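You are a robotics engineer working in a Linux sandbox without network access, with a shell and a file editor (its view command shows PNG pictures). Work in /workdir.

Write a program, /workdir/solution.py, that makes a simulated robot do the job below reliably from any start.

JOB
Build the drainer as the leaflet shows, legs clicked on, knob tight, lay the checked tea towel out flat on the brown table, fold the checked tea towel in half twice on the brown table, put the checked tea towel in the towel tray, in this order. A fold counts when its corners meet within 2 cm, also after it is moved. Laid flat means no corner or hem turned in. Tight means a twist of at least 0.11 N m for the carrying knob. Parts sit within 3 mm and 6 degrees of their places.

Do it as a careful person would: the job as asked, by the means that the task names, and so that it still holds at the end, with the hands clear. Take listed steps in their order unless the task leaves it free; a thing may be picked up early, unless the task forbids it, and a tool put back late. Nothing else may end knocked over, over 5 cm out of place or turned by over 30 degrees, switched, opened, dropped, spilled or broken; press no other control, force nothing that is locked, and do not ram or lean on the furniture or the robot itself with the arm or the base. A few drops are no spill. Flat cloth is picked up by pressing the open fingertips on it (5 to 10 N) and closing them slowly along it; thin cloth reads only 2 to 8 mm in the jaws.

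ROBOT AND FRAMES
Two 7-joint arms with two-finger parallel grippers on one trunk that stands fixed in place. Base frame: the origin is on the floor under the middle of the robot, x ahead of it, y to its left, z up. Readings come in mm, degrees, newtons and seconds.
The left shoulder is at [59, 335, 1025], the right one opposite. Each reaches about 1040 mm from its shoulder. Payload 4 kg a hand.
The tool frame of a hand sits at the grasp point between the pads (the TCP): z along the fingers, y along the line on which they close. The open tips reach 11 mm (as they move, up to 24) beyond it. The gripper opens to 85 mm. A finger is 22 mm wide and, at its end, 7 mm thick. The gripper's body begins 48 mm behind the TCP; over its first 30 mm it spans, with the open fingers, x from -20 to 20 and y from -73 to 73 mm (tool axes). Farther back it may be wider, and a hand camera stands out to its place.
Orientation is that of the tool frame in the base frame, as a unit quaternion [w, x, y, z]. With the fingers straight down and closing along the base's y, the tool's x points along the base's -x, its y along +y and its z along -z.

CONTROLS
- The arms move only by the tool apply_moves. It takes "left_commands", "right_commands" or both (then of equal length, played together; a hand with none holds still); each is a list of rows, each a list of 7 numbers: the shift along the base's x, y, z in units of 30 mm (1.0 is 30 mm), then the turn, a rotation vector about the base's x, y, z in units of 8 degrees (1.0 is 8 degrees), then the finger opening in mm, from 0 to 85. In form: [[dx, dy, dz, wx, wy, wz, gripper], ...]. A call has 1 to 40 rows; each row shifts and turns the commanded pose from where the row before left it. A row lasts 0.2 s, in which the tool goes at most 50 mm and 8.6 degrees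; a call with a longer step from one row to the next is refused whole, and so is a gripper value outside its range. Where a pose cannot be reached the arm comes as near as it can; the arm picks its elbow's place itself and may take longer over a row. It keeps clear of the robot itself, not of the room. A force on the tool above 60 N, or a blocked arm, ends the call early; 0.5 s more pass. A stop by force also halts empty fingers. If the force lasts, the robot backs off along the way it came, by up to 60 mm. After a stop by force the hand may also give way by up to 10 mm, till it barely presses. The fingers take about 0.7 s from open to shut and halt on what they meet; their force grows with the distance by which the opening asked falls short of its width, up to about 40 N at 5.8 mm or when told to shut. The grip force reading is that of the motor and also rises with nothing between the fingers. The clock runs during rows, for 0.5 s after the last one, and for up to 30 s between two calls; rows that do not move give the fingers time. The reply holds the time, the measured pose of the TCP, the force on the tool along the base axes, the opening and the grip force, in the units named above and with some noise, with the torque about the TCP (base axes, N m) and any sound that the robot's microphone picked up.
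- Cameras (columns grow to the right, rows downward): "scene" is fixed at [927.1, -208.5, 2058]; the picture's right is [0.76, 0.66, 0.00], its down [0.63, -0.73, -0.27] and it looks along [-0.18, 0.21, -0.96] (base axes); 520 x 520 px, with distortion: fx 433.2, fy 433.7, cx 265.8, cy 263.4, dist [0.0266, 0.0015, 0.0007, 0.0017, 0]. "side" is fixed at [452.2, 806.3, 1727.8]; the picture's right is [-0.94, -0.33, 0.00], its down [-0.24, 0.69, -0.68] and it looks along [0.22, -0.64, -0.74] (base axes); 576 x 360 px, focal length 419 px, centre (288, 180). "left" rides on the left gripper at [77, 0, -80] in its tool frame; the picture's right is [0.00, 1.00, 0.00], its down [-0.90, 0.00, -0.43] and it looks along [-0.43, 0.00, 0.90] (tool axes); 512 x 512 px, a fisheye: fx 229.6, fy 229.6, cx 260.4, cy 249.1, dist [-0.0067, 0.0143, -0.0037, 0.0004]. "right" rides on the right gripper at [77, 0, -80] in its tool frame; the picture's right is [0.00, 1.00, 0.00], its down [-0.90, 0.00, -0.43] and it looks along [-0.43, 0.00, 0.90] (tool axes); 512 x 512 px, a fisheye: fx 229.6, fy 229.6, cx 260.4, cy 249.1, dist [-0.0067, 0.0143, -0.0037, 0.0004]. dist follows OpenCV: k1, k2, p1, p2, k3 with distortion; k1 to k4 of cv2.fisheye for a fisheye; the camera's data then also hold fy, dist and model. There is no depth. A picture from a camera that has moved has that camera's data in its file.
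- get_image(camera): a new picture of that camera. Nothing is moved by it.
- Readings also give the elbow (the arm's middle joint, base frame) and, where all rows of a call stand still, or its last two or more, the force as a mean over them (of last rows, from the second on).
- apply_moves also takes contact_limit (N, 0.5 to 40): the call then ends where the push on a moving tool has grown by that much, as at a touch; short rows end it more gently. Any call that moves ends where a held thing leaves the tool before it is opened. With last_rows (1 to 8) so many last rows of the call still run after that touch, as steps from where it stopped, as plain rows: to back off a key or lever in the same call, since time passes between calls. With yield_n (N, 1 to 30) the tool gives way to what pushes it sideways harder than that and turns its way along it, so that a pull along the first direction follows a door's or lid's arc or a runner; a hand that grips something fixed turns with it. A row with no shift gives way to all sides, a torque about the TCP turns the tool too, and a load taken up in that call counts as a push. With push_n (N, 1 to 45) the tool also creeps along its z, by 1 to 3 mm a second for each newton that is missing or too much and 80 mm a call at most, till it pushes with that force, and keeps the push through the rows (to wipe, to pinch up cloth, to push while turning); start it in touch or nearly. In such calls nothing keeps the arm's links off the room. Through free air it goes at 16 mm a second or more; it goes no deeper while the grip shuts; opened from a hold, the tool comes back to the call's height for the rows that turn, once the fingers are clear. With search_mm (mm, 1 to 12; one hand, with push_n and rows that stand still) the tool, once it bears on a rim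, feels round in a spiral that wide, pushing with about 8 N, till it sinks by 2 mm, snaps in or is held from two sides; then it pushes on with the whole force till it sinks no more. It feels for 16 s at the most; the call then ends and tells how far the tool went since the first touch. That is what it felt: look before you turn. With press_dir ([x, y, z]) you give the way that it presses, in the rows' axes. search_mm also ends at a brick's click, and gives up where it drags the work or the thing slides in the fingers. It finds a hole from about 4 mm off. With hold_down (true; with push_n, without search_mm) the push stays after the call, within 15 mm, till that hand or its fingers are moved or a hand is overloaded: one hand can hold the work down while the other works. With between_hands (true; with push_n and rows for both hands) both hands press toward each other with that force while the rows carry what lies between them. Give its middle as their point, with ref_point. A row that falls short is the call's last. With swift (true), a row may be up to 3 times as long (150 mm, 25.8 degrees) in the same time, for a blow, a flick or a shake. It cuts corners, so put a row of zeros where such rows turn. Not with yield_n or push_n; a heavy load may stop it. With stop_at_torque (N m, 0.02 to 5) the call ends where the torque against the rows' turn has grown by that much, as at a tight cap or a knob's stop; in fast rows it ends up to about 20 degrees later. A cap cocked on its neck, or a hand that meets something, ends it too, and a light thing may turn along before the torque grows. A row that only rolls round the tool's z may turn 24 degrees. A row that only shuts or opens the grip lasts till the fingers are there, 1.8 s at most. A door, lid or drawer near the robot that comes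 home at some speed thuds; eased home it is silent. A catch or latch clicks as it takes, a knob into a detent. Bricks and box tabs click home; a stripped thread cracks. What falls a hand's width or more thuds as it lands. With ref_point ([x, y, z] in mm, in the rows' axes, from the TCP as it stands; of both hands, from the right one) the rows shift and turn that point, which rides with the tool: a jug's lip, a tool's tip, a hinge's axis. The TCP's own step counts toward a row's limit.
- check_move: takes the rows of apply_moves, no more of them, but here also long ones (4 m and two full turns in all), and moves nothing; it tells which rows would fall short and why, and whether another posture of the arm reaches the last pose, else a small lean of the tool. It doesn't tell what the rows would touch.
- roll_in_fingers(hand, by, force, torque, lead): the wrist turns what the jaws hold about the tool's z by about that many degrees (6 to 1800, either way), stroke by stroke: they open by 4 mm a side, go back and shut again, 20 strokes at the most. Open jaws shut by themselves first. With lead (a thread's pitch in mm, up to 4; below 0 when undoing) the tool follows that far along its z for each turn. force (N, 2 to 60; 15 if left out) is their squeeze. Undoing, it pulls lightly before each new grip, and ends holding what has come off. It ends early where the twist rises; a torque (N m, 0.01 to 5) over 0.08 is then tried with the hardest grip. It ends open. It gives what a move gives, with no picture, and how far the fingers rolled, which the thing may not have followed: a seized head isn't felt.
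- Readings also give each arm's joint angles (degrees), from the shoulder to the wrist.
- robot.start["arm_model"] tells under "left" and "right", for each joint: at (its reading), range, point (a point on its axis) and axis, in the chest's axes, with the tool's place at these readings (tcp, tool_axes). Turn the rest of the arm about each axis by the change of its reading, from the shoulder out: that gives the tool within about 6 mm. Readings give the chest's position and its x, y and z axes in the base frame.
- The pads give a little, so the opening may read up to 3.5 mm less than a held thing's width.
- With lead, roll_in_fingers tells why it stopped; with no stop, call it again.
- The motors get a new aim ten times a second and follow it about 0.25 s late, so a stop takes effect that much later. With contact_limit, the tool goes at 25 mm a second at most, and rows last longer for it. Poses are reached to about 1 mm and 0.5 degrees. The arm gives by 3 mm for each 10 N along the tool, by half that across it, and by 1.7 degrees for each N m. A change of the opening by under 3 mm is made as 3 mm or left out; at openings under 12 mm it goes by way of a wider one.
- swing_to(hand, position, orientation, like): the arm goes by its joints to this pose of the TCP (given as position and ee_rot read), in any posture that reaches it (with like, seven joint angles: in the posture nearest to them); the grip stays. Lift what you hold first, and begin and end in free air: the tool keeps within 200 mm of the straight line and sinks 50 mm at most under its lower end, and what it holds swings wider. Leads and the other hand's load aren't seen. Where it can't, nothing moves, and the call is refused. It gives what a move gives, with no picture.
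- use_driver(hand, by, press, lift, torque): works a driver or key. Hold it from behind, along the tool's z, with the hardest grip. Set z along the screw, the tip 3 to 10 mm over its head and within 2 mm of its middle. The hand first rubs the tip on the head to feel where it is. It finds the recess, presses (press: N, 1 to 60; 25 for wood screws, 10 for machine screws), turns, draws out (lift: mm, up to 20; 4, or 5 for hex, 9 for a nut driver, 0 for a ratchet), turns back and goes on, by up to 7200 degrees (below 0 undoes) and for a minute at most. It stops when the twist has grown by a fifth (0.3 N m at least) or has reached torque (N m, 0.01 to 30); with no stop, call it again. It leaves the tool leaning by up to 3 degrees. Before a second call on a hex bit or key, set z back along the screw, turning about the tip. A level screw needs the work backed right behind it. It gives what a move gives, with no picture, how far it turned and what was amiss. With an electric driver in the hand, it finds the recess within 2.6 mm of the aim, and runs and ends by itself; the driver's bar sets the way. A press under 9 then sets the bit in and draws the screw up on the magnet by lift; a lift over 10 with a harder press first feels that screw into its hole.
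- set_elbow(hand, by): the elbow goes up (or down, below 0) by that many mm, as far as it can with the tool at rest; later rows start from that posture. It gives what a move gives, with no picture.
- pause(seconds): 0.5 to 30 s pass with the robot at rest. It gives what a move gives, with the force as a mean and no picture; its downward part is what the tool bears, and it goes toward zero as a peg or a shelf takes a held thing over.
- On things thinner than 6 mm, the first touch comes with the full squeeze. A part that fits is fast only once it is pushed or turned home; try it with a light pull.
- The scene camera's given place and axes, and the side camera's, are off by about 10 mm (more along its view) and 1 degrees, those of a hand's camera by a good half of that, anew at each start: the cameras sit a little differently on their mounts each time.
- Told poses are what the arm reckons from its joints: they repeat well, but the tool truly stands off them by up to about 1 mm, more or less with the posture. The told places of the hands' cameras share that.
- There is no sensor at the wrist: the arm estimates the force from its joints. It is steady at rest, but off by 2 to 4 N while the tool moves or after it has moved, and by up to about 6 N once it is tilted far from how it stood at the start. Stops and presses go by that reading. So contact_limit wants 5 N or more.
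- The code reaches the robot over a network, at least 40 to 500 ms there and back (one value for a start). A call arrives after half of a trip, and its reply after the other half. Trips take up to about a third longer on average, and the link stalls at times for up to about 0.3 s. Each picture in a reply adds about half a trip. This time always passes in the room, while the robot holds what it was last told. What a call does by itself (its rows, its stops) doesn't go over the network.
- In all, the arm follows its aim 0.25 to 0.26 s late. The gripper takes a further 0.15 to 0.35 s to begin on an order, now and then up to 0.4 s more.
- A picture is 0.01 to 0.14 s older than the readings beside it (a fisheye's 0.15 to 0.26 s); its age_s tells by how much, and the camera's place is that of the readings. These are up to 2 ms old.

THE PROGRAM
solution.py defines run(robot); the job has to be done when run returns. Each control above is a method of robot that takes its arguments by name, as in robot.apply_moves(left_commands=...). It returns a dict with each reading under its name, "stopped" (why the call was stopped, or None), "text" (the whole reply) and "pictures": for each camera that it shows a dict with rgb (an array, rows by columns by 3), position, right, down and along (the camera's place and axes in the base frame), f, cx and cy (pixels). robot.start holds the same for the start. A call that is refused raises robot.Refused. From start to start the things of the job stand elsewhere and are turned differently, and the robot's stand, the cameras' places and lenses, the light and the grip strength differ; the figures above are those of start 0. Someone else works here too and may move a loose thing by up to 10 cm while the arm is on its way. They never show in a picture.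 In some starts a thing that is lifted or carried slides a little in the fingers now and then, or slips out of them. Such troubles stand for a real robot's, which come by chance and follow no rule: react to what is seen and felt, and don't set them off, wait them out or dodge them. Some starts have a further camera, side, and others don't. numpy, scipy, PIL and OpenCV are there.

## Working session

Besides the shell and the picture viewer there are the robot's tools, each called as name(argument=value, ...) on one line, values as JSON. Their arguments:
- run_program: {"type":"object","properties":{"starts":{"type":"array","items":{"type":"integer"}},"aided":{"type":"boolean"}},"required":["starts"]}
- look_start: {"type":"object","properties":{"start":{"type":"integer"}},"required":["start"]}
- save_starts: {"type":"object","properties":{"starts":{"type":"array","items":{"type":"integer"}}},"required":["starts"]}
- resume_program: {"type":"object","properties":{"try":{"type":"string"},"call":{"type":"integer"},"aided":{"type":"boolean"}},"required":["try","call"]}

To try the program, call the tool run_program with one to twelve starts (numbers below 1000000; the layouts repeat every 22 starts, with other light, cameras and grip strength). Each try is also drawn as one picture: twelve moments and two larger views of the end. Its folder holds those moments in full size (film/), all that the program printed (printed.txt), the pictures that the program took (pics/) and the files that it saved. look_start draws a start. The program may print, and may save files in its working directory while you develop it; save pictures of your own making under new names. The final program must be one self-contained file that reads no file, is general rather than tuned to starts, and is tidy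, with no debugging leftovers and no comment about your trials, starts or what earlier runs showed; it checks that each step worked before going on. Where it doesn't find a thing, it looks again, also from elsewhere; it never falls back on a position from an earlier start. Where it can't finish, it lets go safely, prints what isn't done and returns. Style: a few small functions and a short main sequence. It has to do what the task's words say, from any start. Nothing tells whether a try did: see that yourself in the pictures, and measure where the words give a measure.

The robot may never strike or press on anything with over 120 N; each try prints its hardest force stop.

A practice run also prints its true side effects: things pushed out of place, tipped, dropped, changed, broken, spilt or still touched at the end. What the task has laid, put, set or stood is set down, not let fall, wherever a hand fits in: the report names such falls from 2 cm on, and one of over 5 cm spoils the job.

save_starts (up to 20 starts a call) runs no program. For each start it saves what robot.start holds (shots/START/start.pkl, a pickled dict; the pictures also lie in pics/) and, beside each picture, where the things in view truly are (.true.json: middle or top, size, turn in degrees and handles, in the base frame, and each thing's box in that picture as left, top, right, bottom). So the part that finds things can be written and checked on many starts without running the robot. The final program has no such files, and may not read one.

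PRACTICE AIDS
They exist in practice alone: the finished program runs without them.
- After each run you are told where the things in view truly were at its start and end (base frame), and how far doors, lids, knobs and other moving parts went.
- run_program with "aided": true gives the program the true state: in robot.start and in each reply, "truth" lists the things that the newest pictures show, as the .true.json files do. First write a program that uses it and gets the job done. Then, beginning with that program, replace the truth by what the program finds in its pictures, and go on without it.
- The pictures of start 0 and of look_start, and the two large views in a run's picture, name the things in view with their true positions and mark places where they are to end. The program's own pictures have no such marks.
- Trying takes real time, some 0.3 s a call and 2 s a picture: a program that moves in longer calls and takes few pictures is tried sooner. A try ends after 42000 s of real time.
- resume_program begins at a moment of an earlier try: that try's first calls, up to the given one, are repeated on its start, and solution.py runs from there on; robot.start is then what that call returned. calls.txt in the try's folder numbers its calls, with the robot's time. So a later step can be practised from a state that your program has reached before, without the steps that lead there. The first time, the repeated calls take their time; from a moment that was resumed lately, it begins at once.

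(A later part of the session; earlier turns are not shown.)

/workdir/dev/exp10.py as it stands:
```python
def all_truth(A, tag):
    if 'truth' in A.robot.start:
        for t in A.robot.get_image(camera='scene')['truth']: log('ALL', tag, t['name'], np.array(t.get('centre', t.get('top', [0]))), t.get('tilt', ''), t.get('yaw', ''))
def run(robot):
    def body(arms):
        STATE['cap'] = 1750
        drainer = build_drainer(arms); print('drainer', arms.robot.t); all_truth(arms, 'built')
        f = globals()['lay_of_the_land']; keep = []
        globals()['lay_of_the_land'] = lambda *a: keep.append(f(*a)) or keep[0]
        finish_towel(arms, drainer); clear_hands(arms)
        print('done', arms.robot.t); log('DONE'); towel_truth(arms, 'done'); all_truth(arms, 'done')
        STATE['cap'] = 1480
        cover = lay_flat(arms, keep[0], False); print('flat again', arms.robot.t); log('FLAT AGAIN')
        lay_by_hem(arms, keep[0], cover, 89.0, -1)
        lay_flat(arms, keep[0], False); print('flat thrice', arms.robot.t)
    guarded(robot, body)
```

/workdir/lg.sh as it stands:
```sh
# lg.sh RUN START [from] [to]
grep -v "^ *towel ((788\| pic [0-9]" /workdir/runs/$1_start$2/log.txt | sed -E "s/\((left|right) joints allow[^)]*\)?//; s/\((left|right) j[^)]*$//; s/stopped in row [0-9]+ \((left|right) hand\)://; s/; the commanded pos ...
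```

run_program(starts=[200,201,202,203,204,205,206,207,208,209,210,211], aided=true)

```text
start 200: the program ran to its end; ended at 692 s after 399 calls; force stops 0; side effects: cd cup on the floor; cd cup on the floor; cd cup on the floor; picture: runs/025_start200/film.png
truly, at the start (base frame, mm): drainer base middle [617.0, 394.0, 754.0], turned -93.0 degrees; hole plate middle [809.0, 345.0, 755.0], turned -97.0 degrees; cutlery cup middle [647.0, 204.0, 789.0], turned -64.0 degrees; cutlery cup middle [723.0, 116.0, 789.0], turned -85.0 degrees; cutlery cup middle [641.0, 85.0, 789.0], turned -87.0 degrees; cutlery cup middle [682.0, -132.0, 789.0], turned -86.0 degrees; marker ring middle [535.0, 45.0, 744.0], turned -74.0 degrees; drainer leg middle [534.0, 238.0, 773.0], turned -78.0 degrees; drainer leg middle [579.0, 164.0, 773.0], turned -55.0 degrees; drainer leg middle [536.0, 123.0, 773.0], turned -66.0 degrees; drainer leg middle [609.0, -37.0, 773.0], turned -59.0 degrees; carrying knob middle [651.0, 14.0, 773.0], turned -84.0 degrees; checked tea towel middle [820.0, -42.0, 759.0], its own corners [[788.0, -34.0, 741.0], [814.0, -189.0, 741.0], [760.0, 1.0, 767.0], [782.0, 147.0, 746.0]], 17% lying open; brown table top [810.0, -10.0, 740.0], turned -90.0 degrees; towel tray top [695.0, -420.0, 744.0], turned -90.0 degrees
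truly, at the end (base frame, mm): drainer base middle [617.0, 394.0, 754.0], turned -94.0 degrees; hole plate middle [617.0, 394.0, 828.0], turned -93.0 degrees; cutlery cup middle [654.0, 425.0, 797.0], turned -9.0 degrees; cutlery cup middle [59.0, 604.0, 26.0], turned 112.0 degrees; cutlery cup middle [420.0, 110.0, 49.0], turned 67.0 degrees; cutlery cup middle [441.0, -66.0, 26.0], turned 67.0 degrees; marker ring middle [618.0, 394.0, 823.0], turned -96.0 degrees; drainer leg middle [690.0, 458.0, 789.0], turned -100.0 degrees; drainer leg middle [681.0, 322.0, 789.0], turned -84.0 degrees; drainer leg middle [554.0, 466.0, 789.0], turned -88.0 degrees; drainer leg middle [545.0, 330.0, 789.0], turned -64.0 degrees; carrying knob middle [617.0, 394.0, 865.0], turned -66.0 degrees; checked tea towel middle [820.0, -42.0, 759.0], its own corners [[788.0, -34.0, 741.0], [814.0, -189.0, 741.0], [760.0, 1.0, 767.0], [782.0, 147.0, 746.0]], 17% lying open; brown table top [810.0, -10.0, 740.0], turned -90.0 degrees; towel tray top [695.0, -420.0, 744.0], turned -90.0 degrees; towel tray middle [695.0, -420.0, 755.0], turned -90.0 degrees
UNFINISHED a cup is lost
t 692.3

start 201: the program ran to its end; ended at 1481 s after 704 calls; force stops 0; side effects: none; picture: runs/025_start201/film.png
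truly, at the start (base frame, mm): drainer base middle [618.0, 369.0, 754.0], turned -92.0 degrees; hole plate middle [809.0, 372.0, 755.0], turned -88.0 degrees; cutlery cup middle [679.0, 214.0, 789.0], turned -74.0 degrees; cutlery cup middle [707.0, 41.0, 789.0], turned -75.0 degrees; cutlery cup middle [699.0, -43.0, 789.0], turned -92.0 degrees; cutlery cup middle [705.0, -135.0, 789.0], turned -71.0 degrees; marker ring middle [557.0, -126.0, 744.0], turned -111.0 degrees; drainer leg middle [543.0, 226.0, 773.0], turned -117.0 degrees; drainer leg middle [592.0, 142.0, 773.0], turned -73.0 degrees; drainer leg middle [561.0, 179.0, 773.0], turned -89.0 degrees; drainer leg middle [678.0, 121.0, 773.0], turned -54.0 degrees; carrying knob middle [559.0, 5.0, 773.0], turned -57.0 degrees; checked tea towel middle [820.0, -42.0, 759.0], its own corners [[788.0, -34.0, 741.0], [814.0, -189.0, 741.0], [760.0, 1.0, 767.0], [782.0, 147.0, 746.0]], 17% lying open; brown table top [810.0, -10.0, 740.0], turned -90.0 degrees; towel tray top [695.0, -420.0, 744.0], turned -90.0 degrees; towel tray middle [695.0, -420.0, 755.0], turned -90.0 degrees
truly, at the end (base frame, mm): drainer base middle [618.0, 369.0, 754.0], turned -92.0 degrees; hole plate middle [618.0, 369.0, 828.0], turned -91.0 degrees; cutlery cup middle [652.0, 401.0, 797.0], turned -20.0 degrees; cutlery cup middle [651.0, 333.0, 797.0], turned -112.0 degrees; cutlery cup middle [585.0, 403.0, 797.0], turned -128.0 degrees; cutlery cup middle [583.0, 336.0, 797.0], turned -18.0 degrees; marker ring middle [617.0, 369.0, 823.0], turned -124.0 degrees; drainer leg middle [687.0, 435.0, 789.0], turned -128.0 degrees; drainer leg middle [552.0, 438.0, 789.0], turned -92.0 degrees; drainer leg middle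 [684.0, 299.0, 789.0], turned -111.0 degrees; drainer leg middle [548.0, 302.0, 789.0], turned -44.0 degrees; carrying knob middle [618.0, 369.0, 865.0], turned -73.0 degrees; checked tea towel middle [700.0, -8.0, 741.0], its own corners [[521.0, -269.0, 741.0], [515.0, 243.0, 749.0], [886.0, 253.0, 741.0], [880.0, -261.0, 744.0]], 98% lying open; brown table top [810.0, -10.0, 740.0], turned -90.0 degrees; towel tray top [694.0, -420.0, 744.0], turned -90.0 degrees; leaflet middle [1012.0, 372.0, 873.0], turned -91.0 degrees
drainer 729.7
done 1156.1
ERROR TimeoutError('cap')
t 1481.3

start 202: the program ran to its end; ended at 1481 s after 725 calls; force stops 0; side effects: none; picture: runs/025_start202/film.png
truly, at the start (base frame, mm): drainer base middle [598.0, 336.0, 754.0], turned -90.0 degrees; hole plate middle [797.0, 402.0, 755.0], turned -88.0 degrees; cutlery cup middle [763.0, 250.0, 789.0], turned -99.0 degrees; cutlery cup middle [677.0, 112.0, 789.0], turned -67.0 degrees; cutlery cup middle [673.0, 24.0, 789.0], turned -90.0 degrees; cutlery cup middle [709.0, -93.0, 789.0], turned -66.0 degrees; marker ring middle [581.0, -117.0, 744.0], turned -93.0 degrees; drainer leg middle [555.0, 217.0, 773.0], turned -117.0 degrees; drainer leg middle [653.0, 184.0, 773.0], turned -104.0 degrees; drainer leg middle [583.0, 142.0, 773.0], turned -100.0 degrees; drainer leg middle [571.0, -7.0, 773.0], turned -70.0 degrees; carrying knob middle [596.0, 56.0, 773.0], turned -94.0 degrees; checked tea towel middle [820.0, -42.0, 759.0], its own corners [[788.0, -34.0, 741.0], [814.0, -189.0, 741.0], [760.0, 1.0, 767.0], [782.0, 147.0, 746.0]], 17% lying open; brown table top [810.0, -10.0, 740.0], turned -90.0 degrees; towel tray top [695.0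, -420.0, 744.0], turned -90.0 degrees; towel tray middle [695.0, -420.0, 755.0], turned -90.0 degrees
truly, at the end (base frame, mm): drainer base middle [598.0, 336.0, 754.0], turned -90.0 degrees; hole plate middle [598.0, 336.0, 828.0], turned -90.0 degrees; cutlery cup middle [632.0, 371.0, 797.0], turned -43.0 degrees; cutlery cup middle [631.0, 300.0, 797.0], turned -102.0 degrees; cutlery cup middle [565.0, 370.0, 797.0], turned -122.0 degrees; cutlery cup middle [564.0, 301.0, 797.0], turned -6.0 degrees; marker ring middle [598.0, 336.0, 823.0], turned -103.0 degrees; drainer leg middle [666.0, 404.0, 789.0], turned -106.0 degrees; drainer leg middle [665.0, 268.0, 789.0], turned -102.0 degrees; drainer leg middle [530.0, 404.0, 789.0], turned -120.0 degrees; drainer leg middle [529.0, 268.0, 789.0], turned -86.0 degrees; carrying knob middle [598.0, 336.0, 865.0], turned -114.0 degrees; checked tea towel middle [672.0, -24.0, 743.0], its own corners [[488.0, -269.0, 739.0], [498.0, 183.0, 741.0], [836.0, 228.0, 741.0], [807.0, -225.0, 741.0]], 88% lying open; brown table top [810.0, -10.0, 740.0], turned -90.0 degrees; towel tray top [695.0, -420.0, 744.0], turned -90.0 degrees; towel tray middle [695.0, -420.0, 755.0], turned -90.0 degrees
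drainer 643.6
done 1079.8
flat again 1314.7
ERROR TimeoutError('cap')
t 1480.5

start 203: the program ran to its end; ended at 1481 s after 768 calls; force stops 0; side effects: none; picture: runs/025_start203/film.png
truly, at the start (base frame, mm): drainer base middle [610.0, 387.0, 754.0], turned -101.0 degrees; hole plate middle [807.0, 385.0, 755.0], turned -93.0 degrees; cutlery cup middle [712.0, 79.0, 789.0], turned -99.0 degrees; cutlery cup middle [621.0, 170.0, 789.0], turned -109.0 degrees; cutlery cup middle [616.0, 25.0, 789.0], turned -99.0 degrees; cutlery cup middle [714.0, -106.0, 789.0], turned -122.0 degrees; marker ring middle [601.0, -87.0, 744.0], turned -73.0 degrees; drainer leg middle [677.0, 246.0, 773.0], turned -55.0 degrees; drainer leg middle [545.0, 202.0, 773.0], turned -123.0 degrees; drainer leg middle [544.0, 149.0, 773.0], turned -107.0 degrees; drainer leg middle [524.0, 70.0, 773.0], turned -101.0 degrees; carrying knob middle [541.0, 10.0, 773.0], turned -81.0 degrees; checked tea towel middle [820.0, -42.0, 759.0], its own corners [[788.0, -34.0, 741.0], [814.0, -189.0, 741.0], [760.0, 1.0, 767.0], [782.0, 147.0, 746.0]], 17% lying open; brown table top [810.0, -10.0, 740.0], turned -90.0 degrees; towel tray top [695.0, -420.0, 744.0], turned -90.0 degrees
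truly, at the end (base frame, mm): drainer base middle [609.0, 387.0, 754.0], turned -101.0 degrees; hole plate middle [609.0, 386.0, 828.0], turned -101.0 degrees; cutlery cup middle [636.0, 346.0, 797.0], turned -147.0 degrees; cutlery cup middle [650.0, 415.0, 797.0], turned -69.0 degrees; cutlery cup middle [582.0, 424.0, 797.0], turned -145.0 degrees; cutlery cup middle [570.0, 359.0, 797.0], turned -79.0 degrees; marker ring middle [610.0, 387.0, 823.0], turned -133.0 degrees; drainer leg middle [689.0, 441.0, 789.0], turned -107.0 degrees; drainer leg middle [663.0, 307.0, 789.0], turned -160.0 degrees; drainer leg middle [556.0, 467.0, 789.0], turned -139.0 degrees; drainer leg middle [530.0, 334.0, 789.0], turned -133.0 degrees; carrying knob middle [609.0, 386.0, 865.0], turned -106.0 degrees; checked tea towel middle [700.0, -31.0, 743.0], its own corners [[518.0, -264.0, 741.0], [517.0, 218.0, 744.0], [885.0, 218.0, 745.0], [832.0, -249.0, 744.0]], 90% lying open; brown table top [810.0, -10.0, 740.0], turned -90.0 degrees; towel tray top [695.0, -420.0, 744.0], turned -90.0 degrees; towel tray middle [695.0, -420.0, 755.0], turned -90.0 degrees
drainer 584.2
done 992.8
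ERROR TimeoutError('cap')
t 1480.5

start 204: the program ran to its end; ended at 1481 s after 819 calls; force stops 0; side effects: none; picture: runs/025_start204/film.png
truly, at the start (base frame, mm): drainer base middle [621.0, 420.0, 754.0], turned -91.0 degrees; hole plate middle [811.0, 383.0, 755.0], turned -96.0 degrees; cutlery cup middle [623.0, 234.0, 789.0], turned -100.0 degrees; cutlery cup middle [720.0, 96.0, 789.0], turned -86.0 degrees; cutlery cup middle [659.0, 21.0, 789.0], turned -87.0 degrees; cutlery cup middle [656.0, -65.0, 789.0], turned -70.0 degrees; marker ring middle [648.0, -171.0, 744.0], turned -124.0 degrees; drainer leg middle [552.0, 275.0, 773.0], turned -107.0 degrees; drainer leg middle [624.0, 291.0, 773.0], turned -117.0 degrees; drainer leg middle [557.0, 232.0, 773.0], turned -80.0 degrees; drainer leg middle [616.0, 141.0, 773.0], turned -104.0 degrees; carrying knob middle [623.0, 81.0, 773.0], turned -96.0 degrees; checked tea towel middle [820.0, -42.0, 759.0], its own corners [[788.0, -34.0, 741.0], [814.0, -189.0, 741.0], [760.0, 1.0, 767.0], [782.0, 147.0, 746.0]], 17% lying open; brown table top [810.0, -10.0, 740.0], turned -90.0 degrees; towel tray top [695.0, -420.0, 744.0], turned -90.0 degrees; towel tray middle [695.0, -420.0, 755.0], turned -90.0 degrees
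truly, at the end (base frame, mm): drainer base middle [622.0, 420.0, 754.0], turned -91.0 degrees; hole plate middle [622.0, 420.0, 828.0], turned -90.0 degrees; cutlery cup middle [656.0, 454.0, 797.0], turned -46.0 degrees; cutlery cup middle [656.0, 386.0, 797.0], turned -124.0 degrees; cutlery cup middle [589.0, 455.0, 797.0], turned -125.0 degrees; cutlery cup middle [588.0, 386.0, 797.0], turned -19.0 degrees; marker ring middle [622.0, 420.0, 823.0], turned -149.0 degrees; drainer leg middle [690.0, 488.0, 789.0], turned -89.0 degrees; drainer leg middle [553.0, 353.0, 789.0], turned -71.0 degrees; drainer leg middle [689.0, 352.0, 789.0], turned -99.0 degrees; drainer leg middle [555.0, 489.0, 789.0], turned -87.0 degrees; carrying knob middle [622.0, 420.0, 865.0], turned -102.0 degrees; checked tea towel middle [672.0, 3.0, 742.0], its own corners [[820.0, 262.0, 741.0], [822.0, -194.0, 741.0], [487.0, -246.0, 743.0], [490.0, 244.0, 747.0]], 92% lying open; brown table top [810.0, -10.0, 740.0], turned -90.0 degrees; towel tray top [692.0, -421.0, 744.0], turned -90.0 degrees; towel tray middle [692.0, -421.0, 755.0], turned -90.0 degrees
drainer 622.4
done 1010.5
ERROR TimeoutError('cap')
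t 1480.9

start 205: the program ran to its end; ended at 1486 s after 768 calls; force stops 0; side effects: red towel is still touched; picture: runs/025_start205/film.png
truly, at the start (base frame, mm): drainer base middle [601.0, 355.0, 754.0], turned -89.0 degrees; hole plate middle [801.0, 321.0, 755.0], turned -87.0 degrees; cutlery cup middle [661.0, 215.0, 789.0], turned -95.0 degrees; cutlery cup middle [704.0, 38.0, 789.0], turned -89.0 degrees; cutlery cup middle [656.0, 128.0, 789.0], turned -78.0 degrees; cutlery cup middle [662.0, -56.0, 789.0], turned -80.0 degrees; marker ring middle [535.0, -43.0, 744.0], turned -92.0 degrees; drainer leg middle [590.0, 191.0, 773.0], turned -100.0 degrees; drainer leg middle [590.0, 105.0, 773.0], turned -59.0 degrees; drainer leg middle [551.0, 20.0, 773.0], turned -74.0 degrees; drainer leg middle [588.0, 155.0, 773.0], turned -86.0 degrees; carrying knob middle [613.0, 21.0, 773.0], turned -110.0 degrees; checked tea towel middle [820.0, -42.0, 759.0], its own corners [[788.0, -34.0, 741.0], [814.0, -189.0, 741.0], [760.0, 1.0, 767.0], [782.0, 147.0, 746.0]], 17% lying open; brown table top [810.0, -10.0, 740.0], turned -90.0 degrees; towel tray top [695.0, -420.0, 744.0], turned -90.0 degrees; towel tray middle [695.0, -420.0, 755.0], turned -90.0 degrees
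truly, at the end (base frame, mm): drainer base middle [597.0, 353.0, 754.0], turned -87.0 degrees; hole plate middle [597.0, 354.0, 828.0], turned -87.0 degrees; cutlery cup middle [629.0, 389.0, 797.0], turned -11.0 degrees; cutlery cup middle [562.0, 385.0, 797.0], turned -118.0 degrees; cutlery cup middle [633.0, 320.0, 797.0], turned -116.0 degrees; cutlery cup middle [565.0, 317.0, 797.0], turned -24.0 degrees; marker ring middle [597.0, 353.0, 823.0], turned -110.0 degrees; drainer leg middle [526.0, 418.0, 789.0], turned -132.0 degrees; drainer leg middle [668.0, 289.0, 789.0], turned -74.0 degrees; drainer leg middle [532.0, 282.0, 789.0], turned -87.0 degrees; drainer leg middle [662.0, 425.0, 789.0], turned -117.0 degrees; carrying knob middle [597.0, 354.0, 865.0], turned -124.0 degrees; checked tea towel middle [703.0, -24.0, 742.0], its own corners [[531.0, -259.0, 741.0], [533.0, 200.0, 741.0], [883.0, 239.0, 741.0], [891.0, -270.0, 741.0]], 96% lying open; brown table top [810.0, -10.0, 740.0], turned -90.0 degrees; towel tray top [694.0, -420.0, 744.0], turned -90.0 degrees; towel tray middle [694.0, -420.0, 755.0], turned -90.0 degrees
drainer 674.0
done 1077.3
flat again 1293.8
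ERROR TimeoutError('cap')
t 1486.2

start 206: the program ran to its end; ended at 1481 s after 723 calls; force stops 0; side effects: none; picture: runs/025_start206/film.png
truly, at the start (base frame, mm): drainer base middle [610.0, 360.0, 754.0], turned -93.0 degrees; hole plate middle [810.0, 319.0, 755.0], turned -82.0 degrees; cutlery cup middle [724.0, 118.0, 789.0], turned -62.0 degrees; cutlery cup middle [631.0, 127.0, 789.0], turned -85.0 degrees; cutlery cup middle [685.0, 30.0, 789.0], turned -119.0 degrees; cutlery cup middle [674.0, -100.0, 789.0], turned -75.0 degrees; marker ring middle [561.0, 87.0, 744.0], turned -68.0 degrees; drainer leg middle [664.0, 200.0, 773.0], turned -87.0 degrees; drainer leg middle [562.0, 227.0, 773.0], turned -102.0 degrees; drainer leg middle [556.0, 186.0, 773.0], turned -104.0 degrees; drainer leg middle [634.0, -36.0, 773.0], turned -60.0 degrees; carrying knob middle [599.0, 25.0, 773.0], turned -60.0 degrees; checked tea towel middle [820.0, -42.0, 759.0], its own corners [[788.0, -34.0, 741.0], [814.0, -189.0, 741.0], [760.0, 1.0, 767.0], [782.0, 147.0, 746.0]], 17% lying open; brown table top [810.0, -10.0, 740.0], turned -90.0 degrees; towel tray top [695.0, -420.0, 744.0], turned -90.0 degrees; towel tray middle [695.0, -420.0, 755.0], turned -90.0 degrees
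truly, at the end (base frame, mm): drainer base middle [610.0, 360.0, 754.0], turned -93.0 degrees; hole plate middle [610.0, 359.0, 828.0], turned -93.0 degrees; cutlery cup middle [642.0, 321.0, 797.0], turned -100.0 degrees; cutlery cup middle [645.0, 392.0, 797.0], turned -34.0 degrees; cutlery cup middle [579.0, 394.0, 797.0], turned -156.0 degrees; cutlery cup middle [574.0, 328.0, 797.0], turned -25.0 degrees; marker ring middle [610.0, 359.0, 823.0], turned 14.0 degrees; drainer leg middle [674.0, 288.0, 789.0], turned -157.0 degrees; drainer leg middle [682.0, 424.0, 789.0], turned -71.0 degrees; drainer leg middle [546.0, 432.0, 789.0], turned -131.0 degrees; drainer leg middle [538.0, 296.0, 789.0], turned -87.0 degrees; carrying knob middle [610.0, 359.0, 865.0], turned -72.0 degrees; checked tea towel middle [789.0, -56.0, 745.0], its own corners [[796.0, -303.0, 741.0], [535.0, 99.0, 742.0], [882.0, 242.0, 741.0], [894.0, -230.0, 748.0]], 70% lying open; brown table top [810.0, -10.0, 740.0], turned -90.0 degrees; towel tray top [694.0, -423.0, 744.0], turned -91.0 degrees; towel tray middle [694.0, -423.0, 755.0], turned -91.0 degrees
drainer 657.9
done 1292.2
ERROR TimeoutError('cap')
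t 1480.6

start 207: the program ran to its end; ended at 1481 s after 773 calls; force stops 0; side effects: red towel is still touched; picture: runs/025_start207/film.png
truly, at the start (base frame, mm): drainer base middle [615.0, 342.0, 754.0], turned -94.0 degrees; hole plate middle [803.0, 315.0, 755.0], turned -93.0 degrees; cutlery cup middle [671.0, 199.0, 789.0], turned -94.0 degrees; cutlery cup middle [619.0, 129.0, 789.0], turned -91.0 degrees; cutlery cup middle [728.0, 84.0, 789.0], turned -95.0 degrees; cutlery cup middle [663.0, -60.0, 789.0], turned -91.0 degrees; marker ring middle [596.0, 12.0, 744.0], turned -82.0 degrees; drainer leg middle [596.0, 200.0, 773.0], turned -102.0 degrees; drainer leg middle [544.0, 212.0, 773.0], turned -85.0 degrees; drainer leg middle [531.0, 24.0, 773.0], turned -101.0 degrees; drainer leg middle [543.0, 60.0, 773.0], turned -72.0 degrees; carrying knob middle [655.0, 35.0, 773.0], turned -98.0 degrees; checked tea towel middle [820.0, -42.0, 759.0], its own corners [[788.0, -34.0, 741.0], [814.0, -189.0, 741.0], [760.0, 1.0, 767.0], [782.0, 147.0, 746.0]], 17% lying open; brown table top [810.0, -10.0, 740.0], turned -90.0 degrees; towel tray top [695.0, -420.0, 744.0], turned -90.0 degrees; towel tray middle [695.0, -420.0, 755.0], turned -90.0 degrees
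truly, at the end (base frame, mm): drainer base middle [615.0, 341.0, 754.0], turned -94.0 degrees; hole plate middle [615.0, 341.0, 828.0], turned -94.0 degrees; cutlery cup middle [651.0, 373.0, 797.0], turned -21.0 degrees; cutlery cup middle [646.0, 305.0, 797.0], turned -130.0 degrees; cutlery cup middle [584.0, 377.0, 797.0], turned -131.0 degrees; cutlery cup middle [578.0, 309.0, 797.0], turned -36.0 degrees; marker ring middle [615.0, 341.0, 823.0], turned -106.0 degrees; drainer leg middle [677.0, 268.0, 789.0], turned -102.0 degrees; drainer leg middle [688.0, 404.0, 789.0], turned -125.0 degrees; drainer leg middle [542.0, 279.0, 789.0], turned -120.0 degrees; drainer leg middle [552.0, 414.0, 789.0], turned -147.0 degrees; carrying knob middle [615.0, 341.0, 865.0], turned 177.0 degrees; checked tea towel middle [615.0, -14.0, 1016.0], its own corners [[655.0, 167.0, 1102.0], [621.0, -218.0, 1127.0], [633.0, -259.0, 866.0], [647.0, 209.0, 856.0]], 18% lying open; brown table top [810.0, -10.0, 740.0], turned -90.0 degrees; towel tray top [694.0, -419.0, 744.0], turned -90.0 degrees
drainer 577.6
done 1001.5
ERROR TimeoutError('cap')
t 1480.9

start 208: the program ran to its end; ended at 1481 s after 696 calls; force stops 0; side effects: red towel is still touched; picture: runs/025_start208/film.png
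truly, at the start (base frame, mm): drainer base middle [613.0, 371.0, 754.0], turned -85.0 degrees; hole plate middle [823.0, 326.0, 755.0], turned -82.0 degrees; cutlery cup middle [636.0, 225.0, 789.0], turned -68.0 degrees; cutlery cup middle [722.0, 146.0, 789.0], turned -64.0 degrees; cutlery cup middle [703.0, -31.0, 789.0], turned -88.0 degrees; cutlery cup middle [693.0, 50.0, 789.0], turned -116.0 degrees; marker ring middle [602.0, -139.0, 744.0], turned -71.0 degrees; drainer leg middle [535.0, 222.0, 773.0], turned -96.0 degrees; drainer leg middle [659.0, 122.0, 773.0], turned -119.0 degrees; drainer leg middle [572.0, 253.0, 773.0], turned -85.0 degrees; drainer leg middle [580.0, 90.0, 773.0], turned -78.0 degrees; carrying knob middle [613.0, -30.0, 773.0], turned -82.0 degrees; checked tea towel middle [820.0, -42.0, 759.0], its own corners [[788.0, -34.0, 741.0], [814.0, -189.0, 741.0], [760.0, 1.0, 767.0], [782.0, 147.0, 746.0]], 17% lying open; brown table top [810.0, -10.0, 740.0], turned -90.0 degrees; towel tray top [695.0, -420.0, 744.0], turned -90.0 degrees; towel tray middle [695.0, -420.0, 755.0], turned -90.0 degrees
truly, at the end (base frame, mm): drainer base middle [613.0, 373.0, 754.0], turned -84.0 degrees; hole plate middle [612.0, 350.0, 861.0], turned -73.0 degrees; cutlery cup middle [643.0, 410.0, 797.0], turned -7.0 degrees; cutlery cup middle [650.0, 343.0, 797.0], turned -90.0 degrees; cutlery cup middle [584.0, 321.0, 797.0], turned -10.0 degrees; cutlery cup middle [575.0, 403.0, 797.0], turned -144.0 degrees; marker ring middle [612.0, 350.0, 856.0], turned -65.0 degrees; drainer leg middle [687.0, 312.0, 789.0], turned -106.0 degrees; drainer leg middle [538.0, 434.0, 789.0], turned -124.0 degrees; drainer leg middle [674.0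, 448.0, 789.0], turned -60.0 degrees; drainer leg middle [552.0, 299.0, 789.0], turned -98.0 degrees; carrying knob middle [612.0, 350.0, 899.0], turned -79.0 degrees; checked tea towel middle [611.0, 16.0, 999.0], its own corners [[606.0, -219.0, 822.0], [597.0, 201.0, 819.0], [655.0, 164.0, 1071.0], [650.0, -188.0, 1135.0]], 16% lying open; brown table top [810.0, -10.0, 740.0], turned -90.0 degrees; towel tray top [694.0, -420.0, 744.0], turned -90.0 degrees
drainer 675.1
done 1114.2
ERROR TimeoutError('cap')
t 1480.7

start 209: the program ran to its end; ended at 642 s after 410 calls; force stops 0; side effects: none; picture: runs/025_start209/film.png
truly, at the start (base frame, mm): drainer base middle [612.0, 368.0, 754.0], turned -81.0 degrees; hole plate middle [818.0, 341.0, 755.0], turned -84.0 degrees; cutlery cup middle [720.0, 170.0, 789.0], turned -75.0 degrees; cutlery cup middle [627.0, 128.0, 789.0], turned -72.0 degrees; cutlery cup middle [728.0, 85.0, 789.0], turned -84.0 degrees; cutlery cup middle [653.0, -91.0, 789.0], turned -52.0 degrees; marker ring middle [562.0, -62.0, 744.0], turned -89.0 degrees; drainer leg middle [618.0, 228.0, 773.0], turned -72.0 degrees; drainer leg middle [536.0, 220.0, 773.0], turned -54.0 degrees; drainer leg middle [592.0, 187.0, 773.0], turned -107.0 degrees; drainer leg middle [526.0, 143.0, 773.0], turned -92.0 degrees; carrying knob middle [558.0, 27.0, 773.0], turned -78.0 degrees; checked tea towel middle [820.0, -42.0, 759.0], its own corners [[788.0, -34.0, 741.0], [814.0, -189.0, 741.0], [760.0, 1.0, 767.0], [782.0, 147.0, 746.0]], 17% lying open; brown table top [810.0, -10.0, 740.0], turned -90.0 degrees; towel tray top [695.0, -420.0, 744.0], turned -90.0 degrees
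truly, at the end (base frame, mm): drainer base middle [612.0, 368.0, 754.0], turned -81.0 degrees; hole plate middle [818.0, 341.0, 755.0], turned -84.0 degrees; cutlery cup middle [720.0, 170.0, 789.0], turned -75.0 degrees; cutlery cup middle [627.0, 128.0, 789.0], turned -72.0 degrees; cutlery cup middle [728.0, 85.0, 789.0], turned -84.0 degrees; cutlery cup middle [653.0, -91.0, 789.0], turned -52.0 degrees; marker ring middle [562.0, -62.0, 744.0], turned -89.0 degrees; drainer leg middle [668.0, 446.0, 789.0], turned -101.0 degrees; drainer leg middle [543.0, 391.0, 781.0], turned -51.0 degrees; drainer leg middle [690.0, 312.0, 789.0], turned -101.0 degrees; drainer leg middle [534.0, 424.0, 789.0], turned -100.0 degrees; carrying knob middle [558.0, 27.0, 773.0], turned -78.0 degrees; checked tea towel middle [820.0, -42.0, 759.0], its own corners [[788.0, -34.0, 741.0], [814.0, -189.0, 741.0], [760.0, 1.0, 767.0], [782.0, 147.0, 746.0]], 17% lying open; brown table top [810.0, -10.0, 740.0], turned -90.0 degrees; towel tray top [695.0, -420.0, 744.0], turned -90.0 degrees; towel tray middle [695.0, -420.0, 755.0], turned -90.0 degrees
UNFINISHED a leg is lost
t 642.2

start 210: the program ran to its end; ended at 166 s after 123 calls; force stops 0; side effects: none; picture: runs/025_start210/film.png
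truly, at the start (base frame, mm): drainer base middle [621.0, 352.0, 754.0], turned -89.0 degrees; hole plate middle [807.0, 352.0, 755.0], turned -84.0 degrees; cutlery cup middle [720.0, 103.0, 789.0], turned -55.0 degrees; cutlery cup middle [658.0, 212.0, 789.0], turned -84.0 degrees; cutlery cup middle [717.0, -66.0, 789.0], turned -104.0 degrees; cutlery cup middle [625.0, 50.0, 789.0], turned -80.0 degrees; marker ring middle [630.0, -129.0, 744.0], turned -56.0 degrees; drainer leg middle [592.0, 149.0, 773.0], turned -93.0 degrees; drainer leg middle [532.0, 180.0, 773.0], turned -97.0 degrees; drainer leg middle [685.0, 6.0, 773.0], turned -93.0 degrees; drainer leg middle [570.0, 63.0, 773.0], turned -104.0 degrees; carrying knob middle [552.0, 20.0, 773.0], turned -97.0 degrees; checked tea towel middle [820.0, -42.0, 759.0], its own corners [[788.0, -34.0, 741.0], [814.0, -189.0, 741.0], [760.0, 1.0, 767.0], [782.0, 147.0, 746.0]], 17% lying open; brown table top [810.0, -10.0, 740.0], turned -90.0 degrees; towel tray top [695.0, -420.0, 744.0], turned -90.0 degrees
truly, at the end (base frame, mm): drainer base middle [621.0, 353.0, 754.0], turned -89.0 degrees; hole plate middle [807.0, 352.0, 755.0], turned -84.0 degrees; cutlery cup middle [720.0, 103.0, 789.0], turned -55.0 degrees; cutlery cup middle [658.0, 212.0, 789.0], turned -84.0 degrees; cutlery cup middle [717.0, -66.0, 789.0], turned -104.0 degrees; cutlery cup middle [625.0, 50.0, 789.0], turned -80.0 degrees; marker ring middle [630.0, -129.0, 744.0], turned -56.0 degrees; drainer leg middle [690.0, 286.0, 789.0], turned -110.0 degrees; drainer leg middle [688.0, 422.0, 789.0], turned -117.0 degrees; drainer leg middle [685.0, 6.0, 773.0], turned -93.0 degrees; drainer leg middle [570.0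, 63.0, 773.0], turned -104.0 degrees; carrying knob middle [552.0, 20.0, 773.0], turned -97.0 degrees; checked tea towel middle [820.0, -42.0, 759.0], its own corners [[788.0, -34.0, 741.0], [814.0, -189.0, 741.0], [760.0, 1.0, 767.0], [782.0, 147.0, 746.0]], 17% lying open; brown table top [810.0, -10.0, 740.0], turned -90.0 degrees; towel tray top [695.0, -420.0, 744.0], turned -90.0 degrees; towel tray middle [695.0, -420.0, 755.0], turned -90.0 degrees
UNFINISHED a leg could not be picked up
t 165.8

start 211: the program ran to its end; ended at 598 s after 436 calls; force stops 0; side effects: cd handle on the floor; picture: runs/025_start211/film.png
truly, at the start (base frame, mm): drainer base middle [627.0, 373.0, 754.0], turned -88.0 degrees; hole plate middle [812.0, 411.0, 755.0], turned -88.0 degrees; cutlery cup middle [665.0, 212.0, 789.0], turned -103.0 degrees; cutlery cup middle [706.0, 61.0, 789.0], turned -90.0 degrees; cutlery cup middle [641.0, 129.0, 789.0], turned -89.0 degrees; cutlery cup middle [641.0, -75.0, 789.0], turned -112.0 degrees; marker ring middle [627.0, -177.0, 744.0], turned -88.0 degrees; drainer leg middle [589.0, 203.0, 773.0], turned -67.0 degrees; drainer leg middle [535.0, 244.0, 773.0], turned -79.0 degrees; drainer leg middle [602.0, 256.0, 773.0], turned -75.0 degrees; drainer leg middle [681.0, -2.0, 773.0], turned -75.0 degrees; carrying knob middle [561.0, 27.0, 773.0], turned -101.0 degrees; checked tea towel middle [820.0, -42.0, 759.0], its own corners [[788.0, -34.0, 741.0], [814.0, -189.0, 741.0], [760.0, 1.0, 767.0], [782.0, 147.0, 746.0]], 17% lying open; brown table top [810.0, -10.0, 740.0], turned -90.0 degrees; towel tray top [695.0, -420.0, 744.0], turned -90.0 degrees; towel tray middle [695.0,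 -420.0, 755.0], turned -90.0 degrees
truly, at the end (base frame, mm): drainer base middle [627.0, 373.0, 754.0], turned -88.0 degrees; hole plate middle [627.0, 373.0, 828.0], turned -88.0 degrees; cutlery cup middle [665.0, 212.0, 789.0], turned -103.0 degrees; cutlery cup middle [706.0, 61.0, 789.0], turned -90.0 degrees; cutlery cup middle [641.0, 129.0, 789.0], turned -89.0 degrees; cutlery cup middle [641.0, -75.0, 789.0], turned -112.0 degrees; marker ring middle [627.0, 373.0, 823.0], turned -8.0 degrees; drainer leg middle [557.0, 438.0, 789.0], turned -82.0 degrees; drainer leg middle [697.0, 307.0, 789.0], turned -129.0 degrees; drainer leg middle [693.0, 443.0, 789.0], turned -75.0 degrees; drainer leg middle [561.0, 303.0, 789.0], turned -90.0 degrees; carrying knob middle [556.0, 256.0, 13.0], turned 102.0 degrees; checked tea towel middle [820.0, -42.0, 759.0], its own corners [[788.0, -34.0, 741.0], [814.0, -189.0, 741.0], [760.0, 1.0, 767.0], [782.0, 147.0, 746.0]], 17% lying open; brown table top [810.0, -10.0, 740.0], turned -90.0 degrees; towel tray top [695.0, -420.0, 744.0], turned -90.0 degrees; towel tray middle [695.0, -420.0, 755.0], turned -90.0 degrees
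UNFINISHED a knob is lost
t 598.2
```

```bash
cd /workdir
for s in 201 202 203 204 205 206 207 208; do echo "== $s"; grep -E "^ *(TRUE (survey|done)|< (put_in_tray|fold_across|lay_end)|DONE|> (fold_l|turn_s|put_in|fetch|string))" runs/025_start$s/log.txt | sed '/^DONE/q' | sed -E 's/.*TRUE survey .* top ([0-9]+) open (\S+) gaps/g/; s/^ *> (\w+).*/>\1/; s/^ *< (\w+) (.).*/\2/' | tr '\n' ' ' | sed 's/g //g'; echo; grep "TRUE done" runs/025_start$s/log.txt; done
```

```text
== 201
(157,51,199,181,337,149) (514,574,307,326,602,481) (514,634,369,370,632,514) >fold_lengthwise >string_out (516,515,6,2,516,515) >turn_strip (512,510,5,2,512,510) (512,510,5,5,515,513) T T (7,13,5,3,9,14) >put_in_tray (7,13,5,3,9,14) (8,13,6,3,8,14) T (10,15,6,5,11,15) T DONE 
TRUE done ((568,-504,749),(567,-514,748),(570,-519,746),(573,-505,752)) top 762 open 0.27 gaps (10,15,6,5,11,15)
== 202
(157,51,199,181,337,149) (514,581,328,271,543,443) (505,624,367,369,630,511) >fold_lengthwise >string_out (515,513,8,6,517,515) >turn_strip (512,510,8,7,514,512) (514,512,8,7,516,514) T T (7,13,5,5,5,10) >put_in_tray (7,13,5,5,5,10) (8,13,5,5,6,11) T (7,11,4,7,4,7) T DONE 
TRUE done ((570,-508,748),(572,-515,747),(575,-518,745),(575,-513,750)) top 761 open 0.26 gaps (7,11,4,7,4,7)
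== 203
(157,51,199,181,337,149) (514,601,333,315,478,374) (515,637,372,371,632,514) >fold_lengthwise >string_out (516,517,7,4,514,515) >turn_strip (512,513,7,4,509,510) (514,514,8,7,514,514) T T (3,4,6,5,8,6) >put_in_tray (3,4,6,5,8,6) (3,11,11,5,8,14) T (4,5,3,7,11,10) T DONE 
TRUE done ((571,-513,749),(567,-512,747),(568,-515,745),(577,-516,751)) top 761 open 0.26 gaps (4,5,3,7,11,10)
== 204
(157,51,199,181,337,149) (515,597,326,312,493,388) (515,632,368,370,631,510) >fold_lengthwise >string_out (517,517,6,4,514,514) >turn_strip (511,511,6,3,510,510) (514,514,6,5,513,513) T T (7,11,4,4,5,10) >put_in_tray (7,11,4,4,5,10) (7,13,7,5,6,13) T (9,12,3,7,11,13) T DONE 
TRUE done ((565,-508,748),(562,-517,747),(563,-520,745),(571,-511,751)) top 763 open 0.26 gaps (9,12,3,7,11,13)
== 205
(157,51,199,181,337,149) (514,553,315,304,558,414) (514,632,369,371,633,513) >fold_lengthwise >string_out (515,515,3,4,513,513) >turn_strip (512,511,3,4,510,509) (513,512,3,8,513,512) T T (3,6,3,7,5,5) >put_in_tray (3,6,3,7,5,5) (1,5,4,8,7,8) T (3,6,3,9,10,9) T DONE 
TRUE done ((565,-508,749),(564,-511,747),(565,-514,746),(573,-513,751)) top 762 open 0.26 gaps (3,6,3,9,10,9)
== 206
(157,51,199,181,337,149) (322,420,339,294,543,428) (387,528,369,373,566,419) (376,519,371,373,589,451) (451,586,373,370,587,457) (513,631,372,373,628,502) (512,633,372,371,632,513) >fold_lengthwise >string_out (517,518,6,6,513,514) >turn_strip (511,512,5,6,507,508) (513,515,6,12,512,514) T T (2,7,6,9,9,12) >put_in_tray (2,7,6,9,9,12) (2,8,7,10,10,14) T (2,6,4,9,10,12) T DONE 
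TRUE done ((565,-509,748),(564,-511,747),(564,-515,745),(573,-512,753)) top 760 open 0.26 gaps (2,6,4,9,10,12)
== 207
(157,51,199,181,337,149) (515,581,317,332,582,456) (512,635,369,372,631,515) >fold_lengthwise >string_out (515,516,5,4,514,515) >turn_strip (509,509,5,4,508,508) (510,511,5,10,513,514) T T (5,9,5,5,6,10) >put_in_tray (5,9,5,5,6,10) (5,15,11,7,7,19) T (5,7,4,9,11,9) T DONE 
TRUE done ((563,-510,748),(563,-515,746),(567,-515,745),(570,-512,754)) top 761 open 0.26 gaps (5,7,4,9,11,9)
== 208
(157,51,199,181,337,149) (513,568,319,355,581,428) (509,630,367,372,632,514) >fold_lengthwise >string_out (515,515,5,3,515,515) >turn_strip (510,510,5,3,511,511) (511,511,5,7,514,514) T T (4,9,4,7,9,12) >put_in_tray (4,9,4,7,9,12) (3,10,7,9,9,16) T (3,6,3,6,8,9) T DONE 
TRUE done ((567,-508,748),(567,-511,746),(568,-514,745),(572,-509,752)) top 760 open 0.26 gaps (3,6,3,6,8,9)
```

```bash
cd /workdir && for s in 201 202 203 204 205 206 207 208; do echo -n "$s "; grep -E "ALL (built|done) (hole plate|drainer base)" runs/025_start$s/log.txt | sed -E 's/ALL //; s/hole plate|drainer//' | tr '\n' ' '; echo; done | cut -c1-260; sh lg.sh 025 210 | grep -v "= standing\|= lying" | tail -42 | cut -c1-190 | sed -E 's/ q\[.*e-?[0-9]+//'
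```

```text
201 built  base [618.0,369.0,754.0] 0 -92.00 built  [618.0,369.0,828.0] 0 -91.00 done  base [618.0,369.0,754.0] 0 -92.00 done  [618.0,369.0,828.0] 0 -91.00 
202 built  base [598.0,336.0,754.0] 0 -90.00 built  [598.0,336.0,828.0] 0 -90.00 done  base [598.0,336.0,754.0] 0 -90.00 done  [598.0,336.0,828.0] 0 -90.00 
203 built  base [609.0,387.0,754.0] 0 -101.00 built  [609.0,386.0,828.0] 0 -101.00 done  base [609.0,387.0,754.0] 0 -101.00 done  [609.0,386.0,828.0] 0 -101.00 
204 built  base [622.0,420.0,754.0] 0 -91.00 built  [622.0,420.0,828.0] 0 -90.00 done  base [622.0,420.0,754.0] 0 -91.00 done  [622.0,420.0,828.0] 0 -90.00 
205 built  base [597.0,353.0,754.0] 0 -87.00 built  [597.0,354.0,828.0] 0 -87.00 done  base [597.0,353.0,754.0] 0 -87.00 done  [597.0,354.0,828.0] 0 -87.00 
206 built  base [610.0,360.0,754.0] 0 -93.00 built  [610.0,359.0,828.0] 0 -93.00 done  base [610.0,360.0,754.0] 0 -93.00 done  [610.0,359.0,828.0] 0 -93.00 
207 built  base [615.0,341.0,754.0] 0 -94.00 built  [615.0,341.0,828.0] 0 -94.00 done  base [615.0,341.0,754.0] 0 -94.00 done  [615.0,341.0,828.0] 0 -94.00 
208 built  base [613.0,371.0,754.0] 0 -85.00 built  [613.0,371.0,828.0] 0 -84.00 done  base [613.0,371.0,754.0] 0 -85.00 done  [613.0,371.0,828.0] 0 -84.00 
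   = best_grasp [686.6,4,776,162.2,7.6,-2.4]
   #75 113s l [602.2,79.8,943.7] w 32.6/0 F [0.4,0.1,-0.6]   (left hand out of reach, approached as far as the arm can: row 1 (row 1: joint 1 at its end (1 is
   = fit leg [685.2,4.4,740,0] ([685.3,4.7,740,0],0.81) 0.43
   #78 115s l [605.8,79.1,937.6] w 32.6/0 F [-0.4,-0.9,1.2]   (left hand out of reach, approached as far as the arm can: row 1 (row 1: joint 1 at its end (1 i
   #79 116s l [606.5,80,947.5] w 32.6/0 F [0.6,-1.5,-0.3]   (left hand out of reach, approached as far as the arm can: row 1 (row 1: joint 1 at its end (1 is 
   > find_part  leg [621.6,351.3,756,1.1]
    #80 117s l [546,191.9,959.6] w 32.6/0 F [-0.4,-2.7,0.1]
    #83 121s l [598.1,80.9,944] w 32.6/0 F [-1.5,-1.1,1.1]   (left hand out of reach, approached as far as the arm can: row 3 (row 3: joint 1 at its end (1 is
   < find_part ([685.3,4.5,740,0],<96>)
   = best_grasp [686.6,4.1,776,162.2,7.6,-2.4]
   #86 124s l [601.1,81,943.1] w 32.6/0 F [-1.2,-1.4,1.2]   (left hand out of reach, approached as far as the arm can: row 1 (row 1: joint 1 at its end (1 is
   = fit leg [685.3,4.5,740,0] ([685.2,4.5,740,0],0.77) 0.44
   #89 127s l [607.8,77.8,933.5] w 32.6/0 F [-0.3,-1.1,-0.2]   (left hand out of reach, approached as far as the arm can: row 2 (row 2: joint 1 at its end (1 
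   #90 128s l [609.1,79.6,949] w 32.6/0 F [-1.1,-1.5,0.3]
   > find_part  leg [621.6,351.3,756,1.1]
    #91 129s l [545.4,191.1,958.6] w 32.6/0 F [0.1,-1.7,0.9]
    #94 133s l [598.2,81.4,943.8] w 32.6/0 F [-0.7,-1.3,0.1]   (left hand out of reach, approached as far as the arm can: row 3 (row 3: joint 1 at its end (1 
   < find_part ([685.3,4.7,740,0],<96>)
   = best_grasp [686.7,4.3,776,162.2,7.6,-2.4]
   #97 136s l [600.4,80.5,942.8] w 32.6/0 F [-0.9,-1.3,0.2]   (left hand out of reach, approached as far as the arm can: row 1 (row 1: joint 1 at its end (1 i
   = fit leg [685.3,4.7,740,0] ([685.4,4.7,740,0],0.81) 0.43
   #100 138s l [604.7,79.3,937.7] w 32.6/0 F [-1.1,-2,1.3]   (left hand out of reach, approached as far as the arm can: row 1 (row 1: joint 1 at its end (1 is
   #101 140s l [605.1,81.7,953.5] w 32.6/0 F [-0.6,-1.5,0.1]
   > find_part  leg [621.6,351.3,756,1.1]
    #102 142s l [546.6,190.1,959.1] w 32.6/0 F [-1.3,-0.9,0.5]
    #105 146s l [597.9,82.3,945.1] w 32.6/0 F [-1.8,-3,-0.9]   (left hand out of reach, approached as far as the arm can: row 3 (row 3: joint 1 at its end (1 
   < find_part ([685.3,5,740,0],<96>)
   = best_grasp [686.6,4.6,776,162.2,7.6,-2.4]
   #108 149s l [601.7,81.4,943] w 32.6/0 F [-1.8,-1.9,0.6]   (left hand out of reach, approached as far as the arm can: row 1 (row 1: joint 1 at its end (1 is
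   = fit leg [685.3,5,740,0] ([685.3,4.5,740,0],0.90) 0.46
   #111 152s l [606,79.7,938.5] w 32.6/0 F [-1.2,-2.6,0.6]   (left hand out of reach, approached as far as the arm can: row 1 (row 1: joint 1 at its end (1 is
   #112 153s l [606.6,80.7,946.3] w 32.6/0 F [-0.9,-2.5,-0.4]   (left hand out of reach, approached as far as the arm can: row 1 (row 1: joint 1 at its end (1
   > find_part  leg [621.6,351.3,756,1.1]
    #113 154s l [545.4,192.6,959.2] w 32.6/0 F [0.6,-1.5,0.3]
    #116 159s l [598.7,82.1,945.2] w 32.6/0 F [-0.8,-0.6,0.3]   (left hand out of reach, approached as far as the arm can: row 3 (row 3: joint 1 at its end (1
   < find_part ([685.6,4.6,740,0],<96>)
   = best_grasp [686.9,4.2,776,162.2,7.6,-2.4]
   #119 162s l [600.8,80.3,944.3] w 32.6/0 F [-0.5,-0.5,0.9]   (left hand out of reach, approached as far as the arm can: row 1 (row 1: joint 1 at its end (1 
   = fit leg [685.6,4.6,740,0] ([685.1,4.6,740,0],0.74) 0.43
   #122 165s l [601.9,79.7,942.5] w 32.6/0 F [-1,-0.8,1.2]   (left hand out of reach, approached as far as the arm can: row 1 (row 1: joint 1 at its end (1 is
   #123 166s l [601.2,80.9,957.1] w 32.6/0 F [0.1,-0.8,0]
UNFINISHED a leg could not be picked up
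```

```bash
cd /workdir && cat dev/kin.py; for s in 200 201 202 203 204 205 206 207 208 209 210 211; do echo -n "$s:"; grep -c "at its end" runs/025_start$s/log.txt | tr '\n' ' '; done; echo; grep -E "^ *#[0-9]+ [0-9]+s l" runs/025_start210/log.txt | sed -E 's/^ *//; s/ w .* (q\[[^]]*\]) (e-?[0-9]+).*/ \1 \2/' | awk 'NR%3==1' | head -18
```

```text
import pickle, numpy as np
from scipy.spatial.transform import Rotation as Rot
M=pickle.load(open('/workdir/shots/0/start.pkl','rb'))['arm_model']
def fk(h,q):
    m=M[h]; R=np.eye(3); t=np.zeros(3); P=[]; A=[]
    for p,a,q0,qi in zip(m['point'],m['axis'],m['at'],q):
        p=R@p+t; a=R@a; a=a/np.linalg.norm(a); r=Rot.from_rotvec(a*np.radians(qi-q0)).as_matrix()
        P.append(p); A.append(a); R=r@R; t=r@(t-p)+p
    tcp=R@m['tcp']+t; T=R@np.array(m['tool_axes']).T; P=np.array(P); A=np.array(A)
    J=np.vstack([np.cross(A,tcp-P).T/1000,A.T]); z=np.array([0,0,1024.9])
    return tcp+z,T,J,P+z
LIM=np.array([175,126,175,0,175,117,175.]); LO=-LIM.copy(); HI=LIM.copy(); LO[3]=2; HI[3]=145
def step(h,q,p,T,W=np.ones(7),n=4):
    q=np.array(q,float)
    for it in range(60):
        tcp,R,J,P=fk(h,q); e=np.r_[(p-tcp)/1000,Rot.from_matrix(T@R.T).as_rotvec()]; w=W.copy()
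        if np.abs(e).max()<4e-4: break
        for _ in range(3):
            Jw=J*w; d=np.degrees(w*(Jw.T@np.linalg.solve(Jw@Jw.T+1e-4*np.eye(6),e))); d/=max(1,np.abs(d).max()/4)
            bad=(q+d<LO)|(q+d>HI)
            if not bad.any(): break
            w[bad]=1e-3
        q=np.clip(q+d,LO,HI)
    return q
200:6 201:0 202:0 203:0 204:0 205:0 206:0 207:0 208:0 209:0 210:20 211:0 
#2 4s l [694.2,383.9,1009.2] q[157,-61,106,35,60,105,122] e455
#11 18s l [712.2,256.2,1004.0] q[175,-54,143,33,29,95,-149] e341
#20 31s l [459.9,203.7,939.4] q[148,-43,101,102,45,73,-41] e467
#27 40s l [533.0,180.0,800.0] q[161,-58,117,96,58,63,-53] e430
#32 48s l [688.1,420.5,840.0] q[146,-70,109,58,63,84,8] e534
#35 56s l [691.2,418.9,791.0] q[146,-73,110,61,65,80,6] e540
#40 63s l [519.5,173.5,938.7] q[157,-50,103,89,50,80,-39] e440
#47 72s l [592.5,147.6,800.3] q[166,-65,115,81,60,71,-48] e402
#52 79s l [691.7,284.1,840.4] q[158,-70,109,59,63,84,-4] e461
#55 87s l [690.1,285.3,799.3] q[155,-72,109,66,66,76,-8] e483
#58 91s l [545.7,191.7,959.5] q[156,-51,101,83,50,85,-37] e445
#67 101s l [604.9,79.7,938.5] q[175,-65,94,62,66,96,-34] e347
#72 109s l [599.6,83.5,945.6] q[175,-64,95,62,64,96,-33] e349
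#79 116s l [606.5,80.0,947.5] q[175,-67,90,61,70,99,-35] e348
#86 124s l [601.1,81.0,943.1] q[175,-67,90,62,69,100,-35] e348
#91 129s l [545.4,191.1,958.6] q[155,-59,89,83,60,93,-44] e467
#100 138s l [604.7,79.3,937.7] q[175,-65,95,62,66,95,-34] e348
#105 146s l [597.9,82.3,945.1] q[175,-66,92,63,67,98,-34] e351
```

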